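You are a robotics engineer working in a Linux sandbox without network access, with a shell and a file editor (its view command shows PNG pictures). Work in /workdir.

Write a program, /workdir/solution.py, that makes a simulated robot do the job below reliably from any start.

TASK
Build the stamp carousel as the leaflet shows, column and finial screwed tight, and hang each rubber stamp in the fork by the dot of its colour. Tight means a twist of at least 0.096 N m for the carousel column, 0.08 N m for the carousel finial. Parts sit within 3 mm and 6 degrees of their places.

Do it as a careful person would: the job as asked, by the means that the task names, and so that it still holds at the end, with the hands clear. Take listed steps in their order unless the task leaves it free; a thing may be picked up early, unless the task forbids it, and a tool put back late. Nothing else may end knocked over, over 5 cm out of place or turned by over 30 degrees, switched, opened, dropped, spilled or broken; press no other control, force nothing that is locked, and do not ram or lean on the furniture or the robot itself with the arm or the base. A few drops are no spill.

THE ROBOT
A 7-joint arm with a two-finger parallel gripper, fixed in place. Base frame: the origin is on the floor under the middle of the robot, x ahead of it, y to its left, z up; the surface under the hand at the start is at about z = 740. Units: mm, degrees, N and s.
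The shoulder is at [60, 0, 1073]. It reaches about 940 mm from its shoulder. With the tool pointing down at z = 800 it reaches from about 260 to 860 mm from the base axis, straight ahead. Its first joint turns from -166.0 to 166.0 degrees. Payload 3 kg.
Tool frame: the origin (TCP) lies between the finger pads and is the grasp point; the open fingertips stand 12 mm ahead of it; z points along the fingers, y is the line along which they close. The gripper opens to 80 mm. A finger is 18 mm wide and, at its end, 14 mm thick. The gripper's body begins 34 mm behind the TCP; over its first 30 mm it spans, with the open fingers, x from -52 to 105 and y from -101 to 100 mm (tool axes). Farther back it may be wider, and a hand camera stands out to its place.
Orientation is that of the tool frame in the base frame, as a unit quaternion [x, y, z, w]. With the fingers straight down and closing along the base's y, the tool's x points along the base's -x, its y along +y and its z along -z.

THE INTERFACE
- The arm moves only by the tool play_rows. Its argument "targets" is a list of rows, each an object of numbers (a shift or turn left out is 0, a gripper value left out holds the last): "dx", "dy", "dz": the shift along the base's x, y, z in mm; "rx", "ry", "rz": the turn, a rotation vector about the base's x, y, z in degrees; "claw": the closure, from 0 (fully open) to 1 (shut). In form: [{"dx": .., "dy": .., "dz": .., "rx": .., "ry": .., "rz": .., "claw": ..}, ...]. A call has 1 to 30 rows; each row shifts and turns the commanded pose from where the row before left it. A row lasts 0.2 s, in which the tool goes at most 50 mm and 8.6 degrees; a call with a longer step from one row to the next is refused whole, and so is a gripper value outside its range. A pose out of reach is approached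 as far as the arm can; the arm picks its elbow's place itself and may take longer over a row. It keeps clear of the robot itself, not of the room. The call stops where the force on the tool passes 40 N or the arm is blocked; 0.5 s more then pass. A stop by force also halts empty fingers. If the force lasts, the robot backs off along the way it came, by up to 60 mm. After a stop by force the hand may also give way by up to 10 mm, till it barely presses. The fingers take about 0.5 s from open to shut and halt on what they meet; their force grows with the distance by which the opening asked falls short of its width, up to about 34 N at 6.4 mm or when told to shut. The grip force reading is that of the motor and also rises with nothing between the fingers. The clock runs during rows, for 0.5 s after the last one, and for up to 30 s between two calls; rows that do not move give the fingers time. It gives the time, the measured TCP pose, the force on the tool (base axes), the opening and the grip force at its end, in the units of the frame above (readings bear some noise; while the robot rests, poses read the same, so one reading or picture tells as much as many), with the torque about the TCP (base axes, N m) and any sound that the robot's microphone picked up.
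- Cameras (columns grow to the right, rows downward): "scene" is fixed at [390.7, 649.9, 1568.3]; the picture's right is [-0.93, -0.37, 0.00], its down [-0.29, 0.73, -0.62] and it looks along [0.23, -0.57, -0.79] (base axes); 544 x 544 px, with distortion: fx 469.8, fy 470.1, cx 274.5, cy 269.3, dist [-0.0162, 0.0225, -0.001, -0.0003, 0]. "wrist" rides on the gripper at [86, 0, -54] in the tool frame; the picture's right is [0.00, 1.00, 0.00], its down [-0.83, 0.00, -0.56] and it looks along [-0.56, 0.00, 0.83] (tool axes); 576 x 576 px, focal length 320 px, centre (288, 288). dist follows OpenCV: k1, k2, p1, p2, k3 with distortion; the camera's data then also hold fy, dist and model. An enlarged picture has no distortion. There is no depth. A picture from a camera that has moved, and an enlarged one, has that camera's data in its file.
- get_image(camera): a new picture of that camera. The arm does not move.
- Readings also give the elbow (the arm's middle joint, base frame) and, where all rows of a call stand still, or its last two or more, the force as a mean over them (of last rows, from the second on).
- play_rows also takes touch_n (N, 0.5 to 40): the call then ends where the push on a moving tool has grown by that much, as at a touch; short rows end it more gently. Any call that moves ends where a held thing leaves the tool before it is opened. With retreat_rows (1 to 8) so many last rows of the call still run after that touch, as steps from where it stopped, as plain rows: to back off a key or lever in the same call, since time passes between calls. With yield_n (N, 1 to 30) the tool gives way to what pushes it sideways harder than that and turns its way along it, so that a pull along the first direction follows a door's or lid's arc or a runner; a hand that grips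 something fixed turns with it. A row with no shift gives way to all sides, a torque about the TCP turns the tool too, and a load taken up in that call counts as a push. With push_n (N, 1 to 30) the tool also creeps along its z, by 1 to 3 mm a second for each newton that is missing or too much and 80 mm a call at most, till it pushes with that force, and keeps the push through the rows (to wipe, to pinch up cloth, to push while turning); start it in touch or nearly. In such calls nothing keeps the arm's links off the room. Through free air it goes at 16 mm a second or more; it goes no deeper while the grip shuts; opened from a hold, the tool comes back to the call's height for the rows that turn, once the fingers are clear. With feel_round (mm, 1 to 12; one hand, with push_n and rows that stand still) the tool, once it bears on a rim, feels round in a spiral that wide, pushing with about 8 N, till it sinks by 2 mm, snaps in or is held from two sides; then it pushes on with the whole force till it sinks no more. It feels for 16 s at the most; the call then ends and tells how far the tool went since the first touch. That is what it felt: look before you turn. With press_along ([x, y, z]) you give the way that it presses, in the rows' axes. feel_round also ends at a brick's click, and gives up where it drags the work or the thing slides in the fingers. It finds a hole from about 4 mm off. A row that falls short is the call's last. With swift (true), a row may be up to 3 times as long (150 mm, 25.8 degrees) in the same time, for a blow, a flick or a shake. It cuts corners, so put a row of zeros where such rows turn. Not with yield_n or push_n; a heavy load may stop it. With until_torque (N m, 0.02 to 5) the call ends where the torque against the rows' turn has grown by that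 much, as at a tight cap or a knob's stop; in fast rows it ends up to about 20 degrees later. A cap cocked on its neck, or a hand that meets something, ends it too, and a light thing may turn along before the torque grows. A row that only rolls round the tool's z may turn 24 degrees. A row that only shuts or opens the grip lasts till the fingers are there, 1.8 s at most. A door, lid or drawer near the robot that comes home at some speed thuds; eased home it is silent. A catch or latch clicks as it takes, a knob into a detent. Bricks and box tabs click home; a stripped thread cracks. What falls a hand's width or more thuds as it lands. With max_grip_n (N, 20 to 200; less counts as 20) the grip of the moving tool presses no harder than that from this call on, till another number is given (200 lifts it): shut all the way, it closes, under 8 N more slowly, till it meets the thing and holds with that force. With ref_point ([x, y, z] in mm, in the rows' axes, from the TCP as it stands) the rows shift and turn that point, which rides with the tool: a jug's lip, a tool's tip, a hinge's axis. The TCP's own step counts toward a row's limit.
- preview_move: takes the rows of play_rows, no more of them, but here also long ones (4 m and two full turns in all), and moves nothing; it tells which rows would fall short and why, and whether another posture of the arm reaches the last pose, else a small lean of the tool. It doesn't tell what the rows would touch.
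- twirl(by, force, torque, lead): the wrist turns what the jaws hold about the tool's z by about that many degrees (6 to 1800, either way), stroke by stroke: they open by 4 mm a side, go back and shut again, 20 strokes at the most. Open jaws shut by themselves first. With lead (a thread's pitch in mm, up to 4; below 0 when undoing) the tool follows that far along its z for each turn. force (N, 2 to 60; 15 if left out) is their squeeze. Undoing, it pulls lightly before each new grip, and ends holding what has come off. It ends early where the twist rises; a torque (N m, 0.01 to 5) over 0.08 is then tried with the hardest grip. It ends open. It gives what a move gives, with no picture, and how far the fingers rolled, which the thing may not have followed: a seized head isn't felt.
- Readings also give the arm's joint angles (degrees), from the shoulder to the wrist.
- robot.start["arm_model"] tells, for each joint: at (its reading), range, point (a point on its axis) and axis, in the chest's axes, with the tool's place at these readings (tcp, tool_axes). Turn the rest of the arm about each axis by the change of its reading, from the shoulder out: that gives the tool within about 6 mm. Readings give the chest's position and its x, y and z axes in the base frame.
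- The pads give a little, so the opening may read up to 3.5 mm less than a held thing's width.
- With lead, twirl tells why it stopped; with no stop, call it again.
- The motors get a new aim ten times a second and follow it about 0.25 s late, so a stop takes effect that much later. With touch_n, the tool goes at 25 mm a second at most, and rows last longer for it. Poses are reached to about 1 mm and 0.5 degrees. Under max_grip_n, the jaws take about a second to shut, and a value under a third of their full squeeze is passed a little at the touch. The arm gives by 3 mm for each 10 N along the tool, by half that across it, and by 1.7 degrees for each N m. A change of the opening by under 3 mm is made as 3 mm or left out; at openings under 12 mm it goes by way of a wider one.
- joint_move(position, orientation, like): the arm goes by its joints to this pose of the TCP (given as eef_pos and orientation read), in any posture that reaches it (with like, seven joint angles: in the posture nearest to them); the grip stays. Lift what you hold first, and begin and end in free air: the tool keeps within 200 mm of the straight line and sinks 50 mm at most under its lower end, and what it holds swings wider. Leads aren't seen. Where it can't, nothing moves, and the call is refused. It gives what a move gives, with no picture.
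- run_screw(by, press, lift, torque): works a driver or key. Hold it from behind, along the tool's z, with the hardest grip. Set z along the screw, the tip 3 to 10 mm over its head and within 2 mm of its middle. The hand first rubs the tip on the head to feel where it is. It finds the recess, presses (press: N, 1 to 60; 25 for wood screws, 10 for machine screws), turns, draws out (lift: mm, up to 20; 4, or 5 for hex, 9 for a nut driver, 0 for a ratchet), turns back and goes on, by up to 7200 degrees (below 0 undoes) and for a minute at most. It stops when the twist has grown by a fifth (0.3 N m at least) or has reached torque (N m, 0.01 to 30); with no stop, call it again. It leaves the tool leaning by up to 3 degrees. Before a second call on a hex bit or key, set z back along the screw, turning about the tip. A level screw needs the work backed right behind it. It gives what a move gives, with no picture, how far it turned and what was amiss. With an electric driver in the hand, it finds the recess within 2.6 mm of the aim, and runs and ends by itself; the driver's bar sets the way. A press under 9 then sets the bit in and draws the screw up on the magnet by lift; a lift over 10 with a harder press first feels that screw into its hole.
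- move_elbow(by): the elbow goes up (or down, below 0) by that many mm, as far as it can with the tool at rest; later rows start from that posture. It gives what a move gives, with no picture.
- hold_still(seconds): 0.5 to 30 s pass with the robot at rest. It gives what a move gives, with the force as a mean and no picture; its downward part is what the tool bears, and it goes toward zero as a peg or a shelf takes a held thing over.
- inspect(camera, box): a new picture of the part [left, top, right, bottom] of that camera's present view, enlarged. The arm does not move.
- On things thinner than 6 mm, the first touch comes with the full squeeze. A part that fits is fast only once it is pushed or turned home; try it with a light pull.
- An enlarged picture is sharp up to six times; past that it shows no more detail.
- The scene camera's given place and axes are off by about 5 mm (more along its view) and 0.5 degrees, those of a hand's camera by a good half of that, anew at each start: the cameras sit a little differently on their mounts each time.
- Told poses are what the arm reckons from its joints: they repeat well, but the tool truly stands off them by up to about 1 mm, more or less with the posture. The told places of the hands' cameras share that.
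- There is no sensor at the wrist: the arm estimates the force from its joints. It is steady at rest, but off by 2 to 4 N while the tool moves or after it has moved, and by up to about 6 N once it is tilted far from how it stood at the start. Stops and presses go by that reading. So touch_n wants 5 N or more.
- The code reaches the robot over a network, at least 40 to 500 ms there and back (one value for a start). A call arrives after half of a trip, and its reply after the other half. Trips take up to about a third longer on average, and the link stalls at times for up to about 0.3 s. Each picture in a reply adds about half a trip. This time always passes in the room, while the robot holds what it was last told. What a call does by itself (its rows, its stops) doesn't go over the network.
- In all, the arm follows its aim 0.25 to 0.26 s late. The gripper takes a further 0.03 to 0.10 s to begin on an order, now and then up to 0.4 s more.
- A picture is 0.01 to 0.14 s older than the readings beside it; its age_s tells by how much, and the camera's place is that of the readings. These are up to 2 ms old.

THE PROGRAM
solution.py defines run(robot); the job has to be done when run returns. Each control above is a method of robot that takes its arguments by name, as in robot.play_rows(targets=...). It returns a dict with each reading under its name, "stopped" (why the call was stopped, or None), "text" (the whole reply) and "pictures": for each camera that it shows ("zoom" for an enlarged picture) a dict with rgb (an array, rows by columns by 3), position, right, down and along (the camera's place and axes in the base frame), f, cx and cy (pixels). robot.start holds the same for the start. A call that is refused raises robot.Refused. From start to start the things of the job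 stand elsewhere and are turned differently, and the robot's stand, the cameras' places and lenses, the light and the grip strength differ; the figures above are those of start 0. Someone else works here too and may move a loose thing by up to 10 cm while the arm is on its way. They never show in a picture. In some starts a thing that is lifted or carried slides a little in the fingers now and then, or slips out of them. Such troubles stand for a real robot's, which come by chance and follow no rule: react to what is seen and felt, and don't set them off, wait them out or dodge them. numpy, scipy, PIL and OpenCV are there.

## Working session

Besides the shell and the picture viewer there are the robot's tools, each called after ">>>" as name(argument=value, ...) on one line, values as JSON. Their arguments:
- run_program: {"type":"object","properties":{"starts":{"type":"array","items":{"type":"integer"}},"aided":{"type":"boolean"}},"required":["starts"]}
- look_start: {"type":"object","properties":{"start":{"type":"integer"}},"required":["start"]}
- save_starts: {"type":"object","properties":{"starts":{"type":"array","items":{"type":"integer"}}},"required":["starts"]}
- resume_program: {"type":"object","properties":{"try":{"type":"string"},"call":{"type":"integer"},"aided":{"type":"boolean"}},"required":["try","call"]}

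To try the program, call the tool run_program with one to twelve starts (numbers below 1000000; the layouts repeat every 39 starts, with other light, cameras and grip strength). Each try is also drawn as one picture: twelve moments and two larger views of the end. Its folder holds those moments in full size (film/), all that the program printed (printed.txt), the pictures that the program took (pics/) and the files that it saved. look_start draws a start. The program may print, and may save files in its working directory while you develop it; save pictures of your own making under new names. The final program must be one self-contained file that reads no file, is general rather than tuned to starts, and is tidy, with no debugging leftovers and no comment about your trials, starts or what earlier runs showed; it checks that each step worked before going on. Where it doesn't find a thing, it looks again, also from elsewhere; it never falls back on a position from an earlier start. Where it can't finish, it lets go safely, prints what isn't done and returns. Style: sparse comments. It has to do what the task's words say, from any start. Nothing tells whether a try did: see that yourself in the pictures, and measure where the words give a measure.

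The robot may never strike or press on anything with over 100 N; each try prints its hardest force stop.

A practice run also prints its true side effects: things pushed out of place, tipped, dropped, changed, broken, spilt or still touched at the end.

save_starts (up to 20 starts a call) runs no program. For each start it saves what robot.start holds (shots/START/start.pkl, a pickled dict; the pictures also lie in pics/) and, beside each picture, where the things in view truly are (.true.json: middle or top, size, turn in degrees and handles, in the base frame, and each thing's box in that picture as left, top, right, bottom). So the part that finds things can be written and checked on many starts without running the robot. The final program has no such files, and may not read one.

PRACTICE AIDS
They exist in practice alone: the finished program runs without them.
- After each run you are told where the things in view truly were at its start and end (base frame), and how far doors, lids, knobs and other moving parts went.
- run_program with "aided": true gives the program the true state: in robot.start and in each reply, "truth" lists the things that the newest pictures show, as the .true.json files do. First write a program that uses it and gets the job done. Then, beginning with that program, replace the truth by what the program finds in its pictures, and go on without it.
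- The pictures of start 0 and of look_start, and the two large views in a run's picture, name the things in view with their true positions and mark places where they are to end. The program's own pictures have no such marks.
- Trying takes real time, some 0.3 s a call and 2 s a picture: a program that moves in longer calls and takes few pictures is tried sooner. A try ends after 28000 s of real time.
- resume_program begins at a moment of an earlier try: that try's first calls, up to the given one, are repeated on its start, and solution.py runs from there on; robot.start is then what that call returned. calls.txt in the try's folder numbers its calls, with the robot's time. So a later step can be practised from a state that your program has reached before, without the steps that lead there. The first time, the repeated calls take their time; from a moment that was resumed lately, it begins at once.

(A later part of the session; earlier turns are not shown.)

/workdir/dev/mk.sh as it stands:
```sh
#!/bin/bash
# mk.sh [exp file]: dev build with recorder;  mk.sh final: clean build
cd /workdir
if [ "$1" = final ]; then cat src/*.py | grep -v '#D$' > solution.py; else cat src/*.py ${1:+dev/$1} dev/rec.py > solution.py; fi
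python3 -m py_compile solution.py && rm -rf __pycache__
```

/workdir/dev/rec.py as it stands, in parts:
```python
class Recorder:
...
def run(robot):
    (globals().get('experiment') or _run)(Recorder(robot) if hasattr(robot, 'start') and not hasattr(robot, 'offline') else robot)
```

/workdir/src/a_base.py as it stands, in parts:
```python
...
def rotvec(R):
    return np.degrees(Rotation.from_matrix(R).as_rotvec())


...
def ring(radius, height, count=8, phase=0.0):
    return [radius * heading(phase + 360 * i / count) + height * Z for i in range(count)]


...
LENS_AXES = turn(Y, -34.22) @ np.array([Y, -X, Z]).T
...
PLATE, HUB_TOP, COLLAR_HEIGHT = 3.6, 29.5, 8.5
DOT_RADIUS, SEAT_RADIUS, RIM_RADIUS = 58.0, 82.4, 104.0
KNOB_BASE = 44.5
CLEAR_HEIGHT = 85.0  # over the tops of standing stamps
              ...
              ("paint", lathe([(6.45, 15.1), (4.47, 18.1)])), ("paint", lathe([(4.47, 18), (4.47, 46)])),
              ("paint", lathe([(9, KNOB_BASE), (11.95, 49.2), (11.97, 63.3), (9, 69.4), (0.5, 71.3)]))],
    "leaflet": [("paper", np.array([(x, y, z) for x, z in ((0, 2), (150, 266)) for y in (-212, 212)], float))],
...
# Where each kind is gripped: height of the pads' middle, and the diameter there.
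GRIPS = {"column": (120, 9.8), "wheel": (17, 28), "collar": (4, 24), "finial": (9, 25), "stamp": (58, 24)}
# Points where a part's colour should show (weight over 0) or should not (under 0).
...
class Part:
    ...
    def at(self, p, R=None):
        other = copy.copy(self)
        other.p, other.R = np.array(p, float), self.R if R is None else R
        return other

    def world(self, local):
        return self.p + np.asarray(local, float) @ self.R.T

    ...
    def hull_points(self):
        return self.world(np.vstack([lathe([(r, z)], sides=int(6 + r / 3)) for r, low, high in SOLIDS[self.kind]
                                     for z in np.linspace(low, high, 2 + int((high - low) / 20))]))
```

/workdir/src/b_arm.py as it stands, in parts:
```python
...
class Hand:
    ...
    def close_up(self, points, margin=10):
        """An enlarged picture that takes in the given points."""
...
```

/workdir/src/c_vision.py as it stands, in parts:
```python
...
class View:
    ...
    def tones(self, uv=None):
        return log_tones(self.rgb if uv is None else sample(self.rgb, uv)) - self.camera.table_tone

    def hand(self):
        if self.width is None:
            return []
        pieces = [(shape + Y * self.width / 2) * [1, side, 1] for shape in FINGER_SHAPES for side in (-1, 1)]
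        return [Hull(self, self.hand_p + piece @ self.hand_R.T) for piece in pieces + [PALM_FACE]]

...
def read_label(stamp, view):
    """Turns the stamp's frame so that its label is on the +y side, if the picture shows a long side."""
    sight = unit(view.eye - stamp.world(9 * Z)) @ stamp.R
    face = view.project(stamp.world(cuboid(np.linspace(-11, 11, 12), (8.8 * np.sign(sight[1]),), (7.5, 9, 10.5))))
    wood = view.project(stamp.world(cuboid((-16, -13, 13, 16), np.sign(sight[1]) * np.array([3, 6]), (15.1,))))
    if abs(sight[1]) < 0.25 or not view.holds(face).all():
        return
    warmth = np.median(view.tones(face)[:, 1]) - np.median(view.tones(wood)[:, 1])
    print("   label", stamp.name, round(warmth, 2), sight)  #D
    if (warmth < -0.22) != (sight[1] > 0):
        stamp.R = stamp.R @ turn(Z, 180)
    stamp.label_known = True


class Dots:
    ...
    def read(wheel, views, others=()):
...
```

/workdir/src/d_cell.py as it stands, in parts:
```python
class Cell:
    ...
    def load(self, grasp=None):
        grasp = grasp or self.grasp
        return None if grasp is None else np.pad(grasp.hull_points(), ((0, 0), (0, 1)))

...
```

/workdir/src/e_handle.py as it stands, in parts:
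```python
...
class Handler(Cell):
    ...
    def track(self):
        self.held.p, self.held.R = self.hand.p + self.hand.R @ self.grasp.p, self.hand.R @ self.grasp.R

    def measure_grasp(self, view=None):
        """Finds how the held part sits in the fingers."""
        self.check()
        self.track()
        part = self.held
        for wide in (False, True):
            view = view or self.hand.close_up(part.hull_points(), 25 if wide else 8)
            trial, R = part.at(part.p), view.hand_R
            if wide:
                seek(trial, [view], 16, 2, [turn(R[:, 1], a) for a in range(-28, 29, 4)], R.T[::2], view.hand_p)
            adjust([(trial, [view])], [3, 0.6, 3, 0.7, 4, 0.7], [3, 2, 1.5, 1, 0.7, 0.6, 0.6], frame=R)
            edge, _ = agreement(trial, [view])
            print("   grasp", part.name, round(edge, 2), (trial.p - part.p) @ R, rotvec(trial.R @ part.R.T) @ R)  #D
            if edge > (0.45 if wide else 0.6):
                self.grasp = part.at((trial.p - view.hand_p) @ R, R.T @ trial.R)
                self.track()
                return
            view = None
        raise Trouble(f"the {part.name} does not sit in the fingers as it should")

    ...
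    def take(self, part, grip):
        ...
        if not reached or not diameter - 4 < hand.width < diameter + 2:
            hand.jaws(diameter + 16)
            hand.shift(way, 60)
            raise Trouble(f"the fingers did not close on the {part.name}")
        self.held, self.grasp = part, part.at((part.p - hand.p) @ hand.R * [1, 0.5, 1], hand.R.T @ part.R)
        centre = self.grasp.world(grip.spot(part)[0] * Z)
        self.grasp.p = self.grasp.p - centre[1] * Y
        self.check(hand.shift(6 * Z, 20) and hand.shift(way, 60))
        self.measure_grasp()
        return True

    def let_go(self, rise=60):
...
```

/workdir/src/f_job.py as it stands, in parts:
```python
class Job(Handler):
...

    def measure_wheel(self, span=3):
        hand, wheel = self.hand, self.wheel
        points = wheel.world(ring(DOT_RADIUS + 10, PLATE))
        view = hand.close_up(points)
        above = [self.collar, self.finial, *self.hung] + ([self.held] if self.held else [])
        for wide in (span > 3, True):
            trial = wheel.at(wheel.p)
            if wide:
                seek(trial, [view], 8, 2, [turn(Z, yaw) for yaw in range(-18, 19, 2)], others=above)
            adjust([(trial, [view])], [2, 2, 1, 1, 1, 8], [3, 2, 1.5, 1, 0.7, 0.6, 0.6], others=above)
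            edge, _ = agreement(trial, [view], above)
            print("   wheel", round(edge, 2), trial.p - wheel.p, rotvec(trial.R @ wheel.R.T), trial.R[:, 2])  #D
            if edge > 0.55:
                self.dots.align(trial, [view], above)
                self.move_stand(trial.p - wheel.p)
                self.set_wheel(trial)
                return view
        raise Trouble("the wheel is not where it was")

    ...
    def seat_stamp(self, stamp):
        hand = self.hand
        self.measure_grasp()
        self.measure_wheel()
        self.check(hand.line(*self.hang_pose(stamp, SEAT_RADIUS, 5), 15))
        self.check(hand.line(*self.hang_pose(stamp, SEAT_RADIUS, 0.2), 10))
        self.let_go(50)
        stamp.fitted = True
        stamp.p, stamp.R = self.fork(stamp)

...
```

>>> run_program(starts=[1], aided=true)

```text
start 1: the program ran to its end; ended at 1264 s after 639 calls; force stops 0; side effects: none; picture: runs/012_start1/film.png
truly, at the start (base frame, mm): carousel wheel middle [695.0, 525.0, 755.0], turned -124.0 degrees; brass collar middle [523.0, 349.0, 744.0], turned -147.0 degrees; red rubber stamp middle [573.0, -146.0, 776.0], turned 175.0 degrees; orange rubber stamp middle [740.0, -163.0, 776.0], turned -90.0 degrees; yellow rubber stamp middle [446.0, 8.0, 776.0], turned -162.0 degrees; green rubber stamp middle [549.0, -36.0, 776.0], turned -104.0 degrees; blue rubber stamp middle [682.0, -11.0, 776.0], turned -80.0 degrees; purple rubber stamp middle [660.0, -89.0, 776.0], turned -157.0 degrees; pink rubber stamp middle [411.0, -199.0, 776.0], turned 7.0 degrees; brown rubber stamp middle [544.0, -234.0, 776.0], turned -94.0 degrees; black rubber stamp middle [721.0, -233.0, 776.0], turned -93.0 degrees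; white rubber stamp middle [483.0, -67.0, 776.0], turned -84.0 degrees; carousel column middle [500.0, 149.0, 757.0], turned 138.0 degrees; carousel finial middle [389.0, 142.0, 755.0], turned -132.0 degrees; carousel foot middle [610.0, 100.0, 761.0], turned -90.0 degrees
truly, at the end (base frame, mm): carousel wheel middle [610.0, 100.0, 883.0], turned 46.0 degrees; brass collar middle [610.0, 100.0, 903.0], turned 127.0 degrees; red rubber stamp middle [671.0, 42.0, 861.0], turned 48.0 degrees; orange rubber stamp middle [694.0, 89.0, 861.0], turned 83.0 degrees; yellow rubber stamp middle [684.0, 140.0, 861.0], turned 119.0 degrees; green rubber stamp middle [645.0, 175.0, 861.0], turned 155.0 degrees; blue rubber stamp middle [595.0, 181.0, 861.0], turned -169.0 degrees; purple rubber stamp middle [550.0, 157.0, 861.0], turned -134.0 degrees; pink rubber stamp middle [528.0, 111.0, 861.0], turned -97.0 degrees; brown rubber stamp middle [538.0, 61.0, 861.0], turned -62.0 degrees; black rubber stamp middle [575.0, 26.0, 861.0], turned -24.0 degrees; white rubber stamp middle [626.0, 18.0, 861.0], turned 12.0 degrees; carousel finial middle [610.0, 99.0, 923.0], turned -165.0 degrees; carousel foot middle [610.0, 99.0, 761.0], turned -91.0 degrees; carousel leaflet middle [897.0, 115.0, 873.0], turned -79.0 degrees
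1.]
   grasp purple stamp 0.9 [0.85 0.16 0.13] [ 0.03  0.15 -0.1 ]
   wheel 0.95 [-0.04  0.06  0.02] [-0.01  0.    0.02] [ 0. -0.  1.]
   grasp purple stamp 0.76 [ 0.36 -0.42 -0.38] [ 0.24 -0.57 -0.43]
   wheel 0.95 [ 0.18 -0.23  0.22] [-0.01 -0.11  0.61] [-0. -0.  1.]
   wheel 0.95 [-0.29  0.19 -0.07] [ 0.02  0.05 -0.01] [-0. -0.  1.]
   hung purple stamp 0.71 [-0.24  0.29 -1.73] [-0.13 -0.04  0.27]
== hang the pink stamp at 1177.5
   fetch pink stamp [ 410.64 -199.89  740.11] {'spin': 0, 'lean': 0, 'slant': 0}
   refind pink stamp 0.96 0.97 [ 410.85 -199.07  740.11] [0.21 0.82 0.  ]
   label pink stamp -0.12 [-0.01  0.44  0.9 ]
   fetch pink stamp [ 410.85 -199.07  740.11] {'spin': 0, 'lean': 0, 'slant': 0}
   refind pink stamp 0.96 0.57 [ 411.29 -199.1   740.11] [ 0.44 -0.03  0.  ]
   label pink stamp -0.38 [0.01 0.44 0.9 ]
   refind pink stamp 0.97 0.25 [ 411.04 -198.6   740.11] [-0.25  0.5   0.  ]
   label pink stamp -0.31 [0.   0.63 0.78]
   grasp pink stamp 0.81 [ 0.54 -0.2  -0.2 ] [0.35 0.24 0.06]
   grasp pink stamp 0.95 [ 0.63 -0.07 -0.04] [ 0.02 -0.21 -0.06]
   wheel 0.9 [ 0.58  0.07 -0.34] [-0.13  0.2  -0.07] [0. 0. 1.]
   grasp pink stamp 0.91 [-0.05 -0.09 -0.44] [-0.05 -1.1  -0.17]
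   wheel 0.81 [-0.17 -0.23  0.28] [ 0.11  0.09 -0.  ] [ 0. -0.  1.]
   grasp pink stamp 0.81 [ 0.48 -0.56 -0.09] [ 0.04 -0.12 -0.06]
   wheel 0.76 [-0.39 -0.05  0.04] [-0.15 -0.34  0.1 ] [-0. -0.  1.]
   wheel 0.85 [0.14 0.2  0.35] [0.03 0.13 0.01] [-0. -0.  1.]
   hung pink stamp 0.75 [-0.17  0.02 -1.49] [-0.23  0.04  0.19]
== hang the brown stamp at 1226.9
   fetch brown stamp [ 543.1  -235.94  740.11] {'spin': 0, 'lean': 0, 'slant': 0}
   refind brown stamp 0.96 0.72 [ 543.52 -234.93  740.11] [0.43 1.01 0.  ]
   label brown stamp -0.46 [-0.01  0.44  0.9 ]
   refind brown stamp 0.96 0.57 [ 543.66 -235.15  740.11] [ 0.14 -0.21  0.  ]
   label brown stamp -0.4 [-0.    0.63  0.78]
   grasp brown stamp 0.94 [-0.15 -0.29 -0.27] [-0.19 -0.76 -0.11]
   grasp brown stamp 0.95 [ 0.76 -0.09 -0.06] [ 0.1   0.42 -0.19]
   wheel 0.9 [-0.17 -0.16 -0.42] [0.08 0.26 0.  ] [ 0. -0.  1.]
   grasp brown stamp 0.93 [0.83 0.17 0.19] [ 0.09  0.04 -0.03]
   wheel 0.83 [ 0.06 -0.03 -0.27] [-0.23  0.14 -0.12] [0.01 0.   1.  ]
   grasp brown stamp 0.72 [ 0.83  0.27 -0.39] [ 0.09 -0.5  -0.25]
   wheel 0.89 [0.28 0.04 0.29] [ 0.14 -0.54  0.1 ] [-0. -0.  1.]
   wheel 0.87 [-0.24 -0.07  0.18] [-0.05  0.15 -0.03] [0. 0. 1.]
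   hung brown stamp 0.66 [ 0.02 -1.05 -1.76] [-0.25 -0.02  0.07]
done
```

View /workdir/runs/012_start1/film.png

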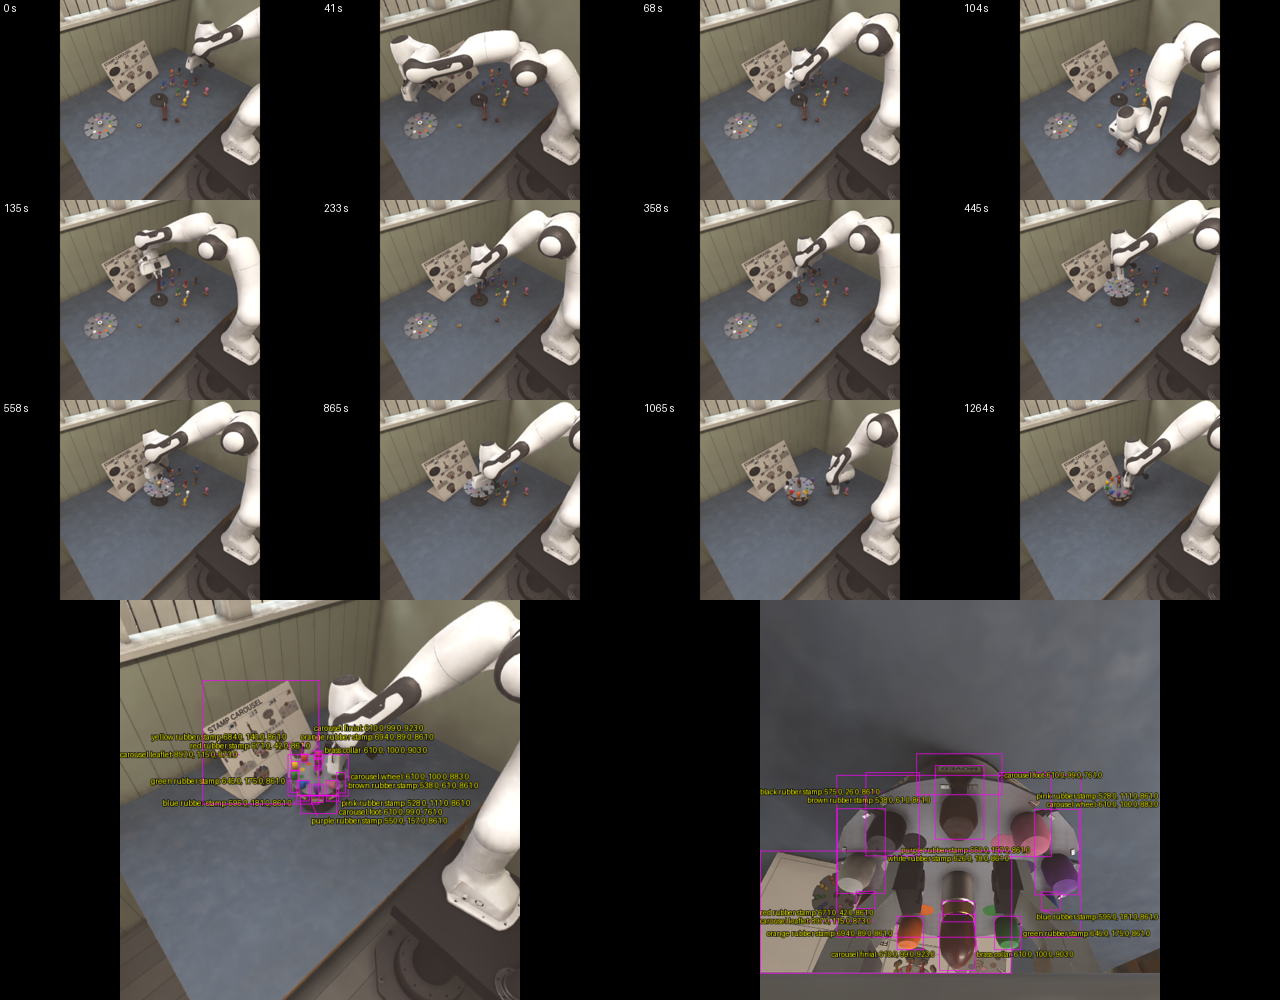

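```bash
cd /workdir && sed -n 1,135p runs/012_start1/printed.txt | cut -c1-200; grep -E 'hung|label' runs/012_start1/printed.txt | cut -c1-120
```

```text
== look over the table at 0.0
   locate leaflet [804.37  95.24 740.11] True
   locate wheel [695.77 523.85 740.11] True
   locate foot [610.13  98.63 740.11] True
   locate column [443.32 197.14 755.5 ] False
   locate white stamp [482.54 -67.76 740.11] True
   locate black stamp [ 720.66 -234.71  740.11] True
   locate yellow stamp [445.8    7.01 740.11] True
   locate orange stamp [ 740.4  -164.53  740.11] True
   locate red stamp [ 572.81 -147.27  740.11] True
   locate brown stamp [ 543.1  -235.94  740.11] True
   locate pink stamp [ 410.64 -199.89  740.11] True
   locate purple stamp [660.29 -90.39 740.11] True
   locate blue stamp [681.75 -12.85 740.11] True
   locate green stamp [548.79 -37.28 740.11] True
   locate finial [388.65 141.43 740.11] True
   locate collar [523.99 348.22 740.11] True
   dots ['pink', 'brown', 'black', 'white', 'red', 'orange', 'yellow', 'green', 'blue', 'purple']
== screw the column on at 53.0
   stand foot 0.96 [609.66  99.72 740.11]
   fetch column [443.32 197.14 755.5 ] None
   refind column 0.89 0.71 [443.3  198.07 754.81] [-0.02  0.92 -0.68]
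   refind column 0.83 0.29 [443.87 198.02 754.68] [ 0.58 -0.05 -0.13]
   grasp column 0.89 [-0.07  0.2   0.03] [ 0.02 -0.   -0.04]
   park column [298.66 385.17 754.62] False
   grasp column 0.8 [ 0.58  0.57 -0.02] [-0.01 -0.06 -0.09]
   fetch column [298.66 385.17 754.62] {'spin': 0, 'lean': -45, 'slant': 0}
   refind column 0.87 0.89 [297.75 385.17 755.05] [-0.91  0.01  0.44]
   refind column 0.86 0.89 [298.17 385.14 755.1 ] [ 0.42 -0.03  0.05]
   grasp column 0.86 [ 0.09 -0.34  0.15] [-0.14  0.03  0.1 ]
   grasp column 0.89 [-0.07  0.57  0.06] [ 0.03 -0.71 -0.05]
   grasp column 0.91 [ 0.07  0.27 -0.31] [ 0.02  0.02 -0.04]
   grasp column 0.91 [ 0.63  0.56 -0.45] [-0.09  0.09  0.05]
   mount column [-0.13  0.38 -8.91] [ 0.5 -0.3 -0.7] stopped in row 9: the force on the tool changed by as much as was asked; the commanded pose now lies on the row's line, as far along as the tool go
   fitted column 0.85 [-0.01  0.07  5.17] [0. 0. 1.]
   twirl [610.1  99.4 895.9] 14.4 None 680.0
   twirl [609.8  99.3 893.8] -3.0 the twist at the wrist rose to the torque asked for 664.0
   press [609.7  99.5 893.3] -85.7 stopped in row 15: the torque grew by the amount asked; the commanded pose is now the measured one
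   proof [609.7 100.2 893.1] -82.6 the twist at the wrist rose to the torque asked for 1.0
   fitted column 0.89 [-0.39 -0.77 -0.11] [0. 0. 1.]
== clear the table round the foot at 339.0
   refind blue stamp 0.96 0.7 [681.64 -11.76 740.11] [-0.1   1.08  0.  ]
   label blue stamp -0.42 [-0.    0.44  0.9 ]
   refind blue stamp 0.94 0.33 [681.69 -11.7  740.11] [0.04 0.07 0.  ]
   label blue stamp -0.34 [0.   0.63 0.78]
   grasp blue stamp 0.94 [ 0.04 -0.14 -0.2 ] [-0.07  0.17 -0.26]
   park blue stamp [ 635.37 -362.23  740.12] True
   grasp blue stamp 0.96 [ 0.38  0.45 -0.27] [ 0.01 -0.07 -0.01]
== put the wheel on at 372.8
   stand column 0.87 [609.37  99.04 768.11]
   fetch wheel [694.18 524.88 740.12] {'spin': -60, 'lean': -12, 'slant': 0}
   refind wheel 0.94 0.96 [694.08 524.7  740.12] [-0.1  -0.18  0.  ]
   refind wheel 0.93 0.87 [694.04 524.9  740.12] [-0.04  0.2   0.  ]
   grasp wheel 0.93 [ 0.27 -0.44 -0.31] [-0.03 -0.14 -0.01]
   grasp wheel 0.96 [ 0.08 -0.23 -0.07] [ 0.07  0.12 -0.13]
   grasp wheel 0.96 [ 0.23 -0.23  0.04] [ 0.09  0.09 -0.1 ]
   grasp wheel 0.9 [ 0.03 -0.41  0.34] [ 0.08  0.08 -0.14]
   mount wheel [  0.03   0.52 -50.18] [-0.4 -3.   3.4] None
   fitted wheel 0.96 [-0.34  0.32  0.26] [0. 0. 1.]
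== put the collar on at 448.8
   stand wheel 0.97 [608.81  99.17 868.37]
   fetch collar [523.99 348.22 740.11] {'spin': -120, 'lean': 0, 'slant': 0}
   refind collar 0.74 0.33 [522.59 348.77 740.11] [-1.41  0.55  0.  ]
   refind collar 0.86 0.64 [522.73 348.93 740.11] [0.15 0.16 0.  ]
   grasp collar 0.88 [ 0.24  0.11 -0.08] [ 0.02  0.26 -0.  ]
   grasp collar 0.81 [ 0.51 -0.25  0.25] [-0.01  0.1  -0.01]
   grasp collar 0.86 [ 0.6  -0.52  0.21] [ 0.01  0.13 -0.01]
   grasp collar 0.81 [ 0.35 -0.26 -0.19] [ 0.03  0.11 -0.  ]
   mount collar [  0.88   0.31 -20.43] [ 0.3 -1.1  6.7] None
   fitted collar 0.91 [-0.03  0.13  1.1 ] [0. 0. 1.]
== screw the finial on at 516.5
   stand wheel 0.98 [608.99  99.28 868.37]
   fetch finial [388.65 141.43 740.11] {'spin': 135, 'lean': -12, 'slant': 0}
   refind finial 0.77 0.57 [388.34 141.63 740.11] [-0.3  0.2  0. ]
   refind finial 0.71 0.3 [388.38 141.18 740.11] [ 0.04 -0.45 -0.  ]
   grasp finial 0.85 [-1.56 -0.3   0.63] [-0.05 -1.69  0.02]
   grasp finial 0.87 [ 1.1   0.16 -0.03] [-0.02 -0.04  0.01]
   grasp finial 0.85 [ 0.45 -0.06  0.12] [0.   0.07 0.02]
   grasp finial 0.87 [ 0.18  0.03 -0.13] [ 0.02 -1.79  0.  ]
   mount finial [ 1.06  0.1  -4.92] [ 1.1 -0.8  0.5] stopped in row 9: the force on the tool changed by as much as was asked; the commanded pose now lies on the row's line, as far along as the tool go
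   fitted finial 0.96 [0.14 0.05 6.33] [-0.  0.  1.]
   twirl [610.   99.5 926.1] 118.4 None 790.0
   twirl [609.7  99.5 925.1] 118.9 None 910.0
   twirl [609.9  99.5 923.1] -25.5 the twist at the wrist rose to the torque asked for 416.0
   press [609.8  99.2 921.9] -88.5 stopped in row 16: the torque grew by the amount asked; the commanded pose is now the measured one
   proof [609.7  99.3 921.9] -87.2 the twist at the wrist rose to the torque asked for 2.0
   fitted finial 0.97 [-0.03 -0.2   0.12] [-0.02  0.01  1.  ]
== hang the black stamp at 821.2
   fetch black stamp [ 720.66 -234.71  740.11] {'spin': 0, 'lean': 0, 'slant': 0}
   refind black stamp 0.95 0.72 [ 720.6  -233.12  740.11] [-0.06  1.59 -0.  ]
   label black stamp -0.43 [-0.    0.44  0.9 ]
   refind black stamp 0.96 0.8 [ 721.27 -233.15  740.11] [ 0.68 -0.03  0.  ]
   label black stamp -0.4 [0.   0.63 0.77]
   grasp black stamp 0.95 [ 0.22 -0.89 -1.14] [ 0.45 -0.56 -0.05]
   grasp black stamp 0.93 [ 0.72 -0.11  0.  ] [ 0.04  0.07 -0.03]
   wheel 0.9 [ 0.24 -0.37 -0.34] [-0.05  0.   -0.12] [0. 0. 1.]
   grasp black stamp 0.87 [ 0.61 -0.48  0.06] [ 0.01 -0.06 -0.15]
   wheel 0.83 [-0.01 -0.05  0.06] [-0.03  0.3  -0.13] [0.01 0.   1.  ]
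   grasp black stamp 0.77 [ 0.29 -0.33  0.08] [-0.09 -0.45 -0.35]
   wheel 0.79 [-0.09  0.78  0.12] [-0.01 -0.49  1.16] [-0.  0.  1.]
   wheel 0.82 [ 0.11 -0.07  0.12] [ 0.02  0.11 -0.06] [0. 0. 1.]
   hung black stamp 0.54 [-0.2   1.34 -0.07] [ 1.02 -0.06  1.08]
== hang the white stamp at 862.6
   fetch white stamp [482.54 -67.76 740.11] {'spin': 0, 'lean': 0, 'slant': 0}
   refind white stamp 0.96 0.59 [482.61 -66.9  740.11] [0.07 0.86 0.  ]
   label white stamp -0.43 [0.01 0.44 0.9 ]
   refind white stamp 0.97 0.25 [482.81 -66.88 740.11] [0.2  0.02 0.  ]
   label white stamp -0.37 [0.01 0.63 0.78]
   grasp white stamp 0.94 [-0.21 -0.63 -0.61] [ 0.2  -0.93  0.01]
   grasp white stamp 0.91 [ 0.6  -0.01 -0.16] [ 0.05 -0.11  0.03]
   wheel 0.9 [ 0.14  0.08 -0.18] [-0.15  0.18 -0.08] [0. 0. 1.]
   grasp white stamp 0.92 [ 0.95  0.15 -0.41] [-0.01  0.18 -0.02]
   wheel 0.82 [ 0.17  0.03 -0.17] [-0.03  0.05 -0.  ] [0. 0. 1.]
   grasp white stamp 0.83 [ 0.74 -0.1  -0.24] [ 0.08 -0.15 -0.3 ]
   wheel 0.81 [-0.47  0.05  0.14] [-0.01 -0.47  0.23] [-0.  0.  1.]
   wheel 0.86 [-0.19 -0.11  0.28] [0.03 0.21 0.07] [ 0. -0.  1.]
   hung white stamp 0.74 [-0.16 -0.1  -1.43] [-0.27 -0.    0.05]
== hang the red stamp at 900.4
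   fetch red stamp [ 572.81 -147.27  740.11] {'spin': 0, 'lean': 0, 'slant': 0}
   refind red stamp 0.96 0.8 [ 572.72 -146.22  740.11] [-0.09  1.04  0.  ]
   label red stamp -0.48 [0.   0.44 0.9 ]
   refind red stamp 0.96 0.62 [ 572.76 -146.5   740.11] [ 0.04 -0.27  0.  ]
   label red stamp -0.43 [0.   0.63 0.78]
   grasp red stamp 0.84 [ 0.35  0.14 -0.99] [-0.52 -0.89 -0.2 ]
   grasp red stamp 0.96 [ 0.69  0.04 -0.31] [ 0.04  0.46 -0.09]
   wheel 0.9 [ 0.11 -0.12  0.01] [-0.03  0.2  -0.02] [0. 0. 1.]
   grasp red stamp 0.95 [ 0.47  0.3  -0.16] [ 0.05 -0.16 -0.04]
   wheel 0.77 [-0.24  0.26 -0.3 ] [-0.16  0.17  0.05] [0.01 0.   1.  ]
   grasp red stamp 0.83 [ 0.45 -0.32 -0.06] [ 0.11 -0.56 -0.13]
   wheel 0.85 [ 0.37 -0.5  -0.08] [-0.06 -0.62  0.05] [-0. -0.  1.]
   wheel 0.85 [-0.4   0.    0.37] [-0.02  0.19 -0.13] [-0. -0.  1.]
   hung red stamp 0.75 [-0.11 -0.12 -1.63] [-0.23  0.02  0.45]
== hang the orange stamp at 941.3
   fetch orange stamp [ 740.4  -164.53  740.11] {'spin': 0, 'lean': 0, 'slant': 0}
   refind orange stamp 0.96 0.72 [ 740.74 -163.17  740.11] [0.35 1.35 0.  ]
   label blue stamp -0.42 [-0.    0.44  0.9 ]
   label blue stamp -0.34 [0.   0.63 0.78]
   label black stamp -0.43 [-0.    0.44  0.9 ]
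   label black stamp -0.4 [0.   0.63 0.77]
   hung black stamp 0.54 [-0.2   1.34 -0.07] [ 1.02 -0.06  1.08]
   label white stamp -0.43 [0.01 0.44 0.9 ]
   label white stamp -0.37 [0.01 0.63 0.78]
   hung white stamp 0.74 [-0.16 -0.1  -1.43] [-0.27 -0.    0.05]
   label red stamp -0.48 [0.   0.44 0.9 ]
   label red stamp -0.43 [0.   0.63 0.78]
   hung red stamp 0.75 [-0.11 -0.12 -1.63] [-0.23  0.02  0.45]
   label orange stamp -0.46 [-0.    0.44  0.9 ]
   label orange stamp -0.42 [0.   0.63 0.77]
   hung orange stamp 0.75 [-0.55 -0.52 -1.75] [-0.3  -0.   -0.02]
   label yellow stamp -0.53 [0.18 0.3  0.94]
   label yellow stamp -0.51 [0.25 0.43 0.87]
   hung yellow stamp 0.67 [-0.17 -0.33 -1.69] [-0.23  0.22  0.46]
   label green stamp -0.34 [0.   0.44 0.9 ]
   label green stamp -0.29 [0.01 0.63 0.78]
   hung green stamp 0.71 [-0.53 -0.54 -1.63] [-0.2   0.04  0.12]
   label blue stamp -0.4 [0.01 0.44 0.9 ]
   label blue stamp -0.33 [0.   0.63 0.78]
   hung blue stamp 0.75 [-0.59 -0.21 -1.54] [-0.21  0.    0.37]
   label purple stamp -0.4 [-0.22  0.38  0.9 ]
   label purple stamp -0.32 [-0.32  0.54  0.78]
   hung purple stamp 0.71 [-0.24  0.29 -1.73] [-0.13 -0.04  0.27]
   label pink stamp -0.12 [-0.01  0.44  0.9 ]
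   label pink stamp -0.38 [0.01 0.44 0.9 ]
   label pink stamp -0.31 [0.   0.63 0.78]
   hung pink stamp 0.75 [-0.17  0.02 -1.49] [-0.23  0.04  0.19]
   label brown stamp -0.46 [-0.01  0.44  0.9 ]
   label brown stamp -0.4 [-0.    0.63  0.78]
   hung brown stamp 0.66 [ 0.02 -1.05 -1.76] [-0.25 -0.02  0.07]
```

```bash
cd /workdir && cat > dev/load.py <<'E'
import pickle,glob,json,re,numpy as np,cv2
for f in ('a_base','b_arm','c_vision'): exec(open(f'/workdir/src/{f}.py').read())
np.set_printoptions(precision=2,suppress=True,linewidth=200)
def calls(run):
    out=[]
    with open(f'/workdir/runs/{run}/calls.pkl','rb') as f:
        while True:
            try: out.append(pickle.load(f))
            except EOFError: return out
E
python3 - <<'E'
exec(open('/workdir/dev/load.py').read())
C=calls('012_start1'); last=None
for i,(n,kw,r) in enumerate(C):
    if isinstance(r,str): print(i,n,'REFUSED',r); continue
    if 'eef_pos' in r: last=r
    if n in('inspect','get_image') and i>590:
        p=list(r['pictures'].values())[0]
        R=Rotation.from_quat(last['orientation']).as_matrix()
        ax=np.array([p[k] for k in ('right','down','along')]).T
        print(i,n,(np.array(p['position'])-last['eef_pos'])@R, rotvec(R.T@ax@LENS_AXES.T), [k for k in r if k not in('text','truth','pictures')], r['taken'])
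    elif i>590: print(i,n,r['eef_pos'],r['wrist_force'])
E
ls runs/012_start1/pics | tail -12
```

```text
674_zoom.json
674_zoom.png
675_zoom.json
675_zoom.png
678_zoom.json
678_zoom.png
679_zoom.json
679_zoom.png
685_zoom.json
685_zoom.png
686_zoom.json
686_zoom.pngTraceback (most recent call last):
  File "<stdin>", line 2, in <module>
  File "<string>", line 6, in calls
FileNotFoundError: [Errno 2] No such file or directory: '/workdir/runs/012_start1/calls.pkl'
```

```bash
cd /workdir && ls -la runs/012_start1 runs/007_start1 runs/008_start0 | grep -v png; cat runs/012_start1/pics/686_zoom.json; tail -5 runs/012_start1/calls.txt; du -sh runs; df -h /workdir | tail -1; nproc
```

```text
runs/007_start1:
total 41788
drwxr-xr-x  4 agent agent     4096 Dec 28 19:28 .
drwxr-xr-x 17 agent agent     4096 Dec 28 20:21 ..
-rw-r--r--  1 agent agent     1209 Jan  1  1970 calls.txt
drwxr-xr-x  2 agent agent     4096 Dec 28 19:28 film
-rw-r--r--  1 agent agent 41718880 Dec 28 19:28 log.pkl
drwxr-xr-x  2 agent agent     4096 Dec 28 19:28 pics
-rw-r--r--  1 agent agent        0 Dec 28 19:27 printed.txt
-rw-r--r--  1 agent agent     5187 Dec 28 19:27 solution.py

runs/008_start0:
total 704
drwxr-xr-x  4 agent agent   4096 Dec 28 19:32 .
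drwxr-xr-x 17 agent agent   4096 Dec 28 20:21 ..
-rw-r--r--  1 agent agent    126 Jan  1  1970 calls.txt
drwxr-xr-x  2 agent agent   4096 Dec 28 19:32 film
drwxr-xr-x  2 agent agent   4096 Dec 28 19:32 pics
-rw-r--r--  1 agent agent    376 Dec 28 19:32 printed.txt
-rw-r--r--  1 agent agent   4201 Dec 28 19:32 solution.py

runs/012_start1:
total 1124
drwxr-xr-x  4 agent agent    4096 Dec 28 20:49 .
drwxr-xr-x 17 agent agent    4096 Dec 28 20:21 ..
-rw-r--r--  1 agent agent   13835 Jan  1  1970 calls.txt
drwxr-xr-x  2 agent agent    4096 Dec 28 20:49 film
drwxr-xr-x  2 agent agent   20480 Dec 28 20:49 pics
-rw-r--r--  1 agent agent   15525 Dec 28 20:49 printed.txt
-rw-r--r--  1 agent agent   77174 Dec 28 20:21 solution.py
{"position": [462.1, 19.9, 992.0], "right": [-0.4802, 0.8771, -0.0038], "down": [0.731, 0.4026, 0.551], "along": [0.4848, 0.2619, -0.8345], "f": 1002.3, "cx": 291.1, "cy": 275.5, "age_s": 0.036}635 1260.4 s play_rows
636 1261.9 s play_rows
637 1263.4 s play_rows
638 1263.6 s inspect
639 1263.9 s inspect
526M	runs
/dev/vda        252G  2.0G   80G   3% /
2
```

```bash
cd /workdir && python3 - <<'E'
exec(open('/workdir/dev/load.py').read())
for s in range(0,39,4):
    r=pickle.load(open(f'shots/{s}/start.pkl','rb')); p=r['pictures']['wrist']
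    R=Rotation.from_quat(r['orientation']).as_matrix()
    ax=np.array([p[k] for k in ('right','down','along')]).T
    print(s,(np.array(p['position'])-r['eef_pos'])@R, rotvec(R.T@ax@LENS_AXES.T),p['f'])
E
ls runs/012_start1/pics/*.png | wc -l; awk '{print $4}' runs/012_start1/calls.txt | sort | uniq -c; ls -la --time-style=full-iso runs/012_start1/pics | sed -n '4p;100p;300p;$p'; sed -n '595,640p' runs/012_start1/calls.txt
```

```text
0 [ 85.8   0.2 -53.5] [ 0.17 -0.02  0.01] 320.2
4 [ 86.2   -0.43 -53.6 ] [0.05 0.   0.06] 320.2
8 [ 86.   -0.1 -53.6] [ 0.   -0.11 -0.  ] 320.2
12 [ 86.3   -0.11 -53.8 ] [-0.06  0.01  0.01] 320.2
16 [ 85.8   0.3 -53.4] [-0.08 -0.09  0.12] 320.2
20 [ 85.9   0.1 -54. ] [ 0.04 -0.   -0.01] 320.2
24 [ 85.6  -0.1 -53.6] [-0.05  0.04  0.01] 320.2
28 [ 85.9   0.4 -53.8] [-0.1  -0.   -0.03] 320.2
32 [ 85.8  -0.2 -53.8] [-0.13 -0.06  0.07] 320.2
36 [ 86.6   -0.13 -53.4 ] [-0.01  0.01  0.06] 320.2
211
     40 get_image
    169 inspect
     99 joint_move
    324 play_rows
      7 twirl
-rw-r--r-- 1 agent agent    272 1970-01-01 00:00:00.000000000 +0000 000_scene.json
-rw-r--r-- 1 agent agent    199 1970-01-01 00:00:00.000000000 +0000 186_wrist.json
-rw-r--r-- 1 agent agent    198 1970-01-01 00:00:00.000000000 +0000 505_zoom.json
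-rw-r--r-- 1 agent agent 388792 1970-01-01 00:00:00.000000000 +0000 686_zoom.png
595 1212.3 s inspect
596 1213.6 s play_rows
597 1215.7 s play_rows
598 1219.6 s play_rows
599 1219.8 s inspect
600 1220.1 s inspect
601 1221.5 s play_rows
602 1222.8 s play_rows
603 1223.9 s play_rows
604 1225.4 s play_rows
605 1226.9 s play_rows
606 1227.1 s inspect
607 1227.5 s inspect
608 1228.7 s play_rows
609 1231.0 s joint_move
610 1231.2 s get_image
611 1233.3 s play_rows
612 1234.7 s joint_move
613 1234.9 s inspect
614 1237.0 s play_rows
615 1238.9 s play_rows
616 1239.1 s inspect
617 1240.3 s play_rows
618 1241.4 s play_rows
619 1243.7 s play_rows
620 1243.9 s inspect
621 1245.3 s play_rows
622 1247.8 s joint_move
623 1249.9 s play_rows
624 1250.1 s inspect
625 1250.4 s inspect
626 1252.4 s play_rows
627 1252.6 s inspect
628 1252.9 s inspect
629 1254.1 s play_rows
630 1256.2 s play_rows
631 1256.4 s inspect
632 1256.7 s inspect
633 1258.2 s play_rows
634 1259.5 s play_rows
635 1260.4 s play_rows
636 1261.9 s play_rows
637 1263.4 s play_rows
638 1263.6 s inspect
639 1263.9 s inspect
```

```bash
cd /workdir && python3 - <<'E'
def sub(f,a,b,n=1):
    s=open(f).read(); assert s.count(a)>=1,(f,a); open(f,'w').write(s.replace(a,b))
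sub('src/a_base.py','58.0, 82.4, 104.0','58.0, 82.0, 104.0')
sub('src/a_base.py','KNOB_BASE = 44.5','KNOB_BASE = 46.2')
sub('src/a_base.py','(9, KNOB_BASE)','(9, 44.5)')
sub('src/a_base.py','"stamp": (58, 24)','"stamp": (59, 24)')
sub('src/c_vision.py','''    print("   label", stamp.name, round(warmth, 2), sight)  #D
''','''    print("   label", stamp.name, round(warmth, 2), round(float(np.diff(np.percentile(view.tones(face)[:, 0], [10, 90]))[0]), 2), sight)  #D
''')
sub('src/e_handle.py','''rotvec(trial.R @ part.R.T) @ R)  #D''','''rotvec(trial.R @ part.R.T) @ R, 'lens', (view.hand_p - self.hand.p) @ R, 'aim', (self.hand.aim[0] - view.hand_p) @ R)  #D''')
sub('src/f_job.py','''        points = wheel.world(ring(DOT_RADIUS + 10, PLATE))
        view = hand.close_up(points)
''','''        points = wheel.world(ring(DOT_RADIUS + 6, PLATE))
        if self.held:
            self.track()
        view = hand.close_up(np.vstack([points, stamp.hull_points()]), 5)
        if self.held:
            self.measure_grasp(view)
''')
sub('src/f_job.py','def measure_wheel(self, span=3):','def measure_wheel(self, stamp, span=3):')
sub('src/f_job.py','''            self.measure_grasp()
            self.measure_wheel(8 if radius > 130 else 3)''','''            self.measure_wheel(stamp, 8 if radius > 130 else 3)''')
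sub('src/f_job.py','''        self.measure_grasp()
        self.measure_wheel()
''','''        self.measure_wheel(stamp)
''')
sub('src/f_job.py','''        self.measure_wheel()
        view, trial = self.hand.close_up(stamp.hull_points()), stamp.at(stamp.p)
''','''        view = self.measure_wheel(stamp)
        trial = stamp.at(stamp.p)
''')
sub('dev/rec.py','''    (globals().get('experiment') or _run)(Recorder(robot) if hasattr(robot, 'start') and not hasattr(robot, 'offline') else robot)''','''    import time
    rec, t0 = Recorder(robot), time.process_time()
    try:
        (globals().get('experiment') or _run)(rec)
    finally:
        rec.out.close()
        print('cpu', round(time.process_time() - t0), 'calls', len(rec.log))''')
E
dev/mk.sh
```

```text
(no output)
```

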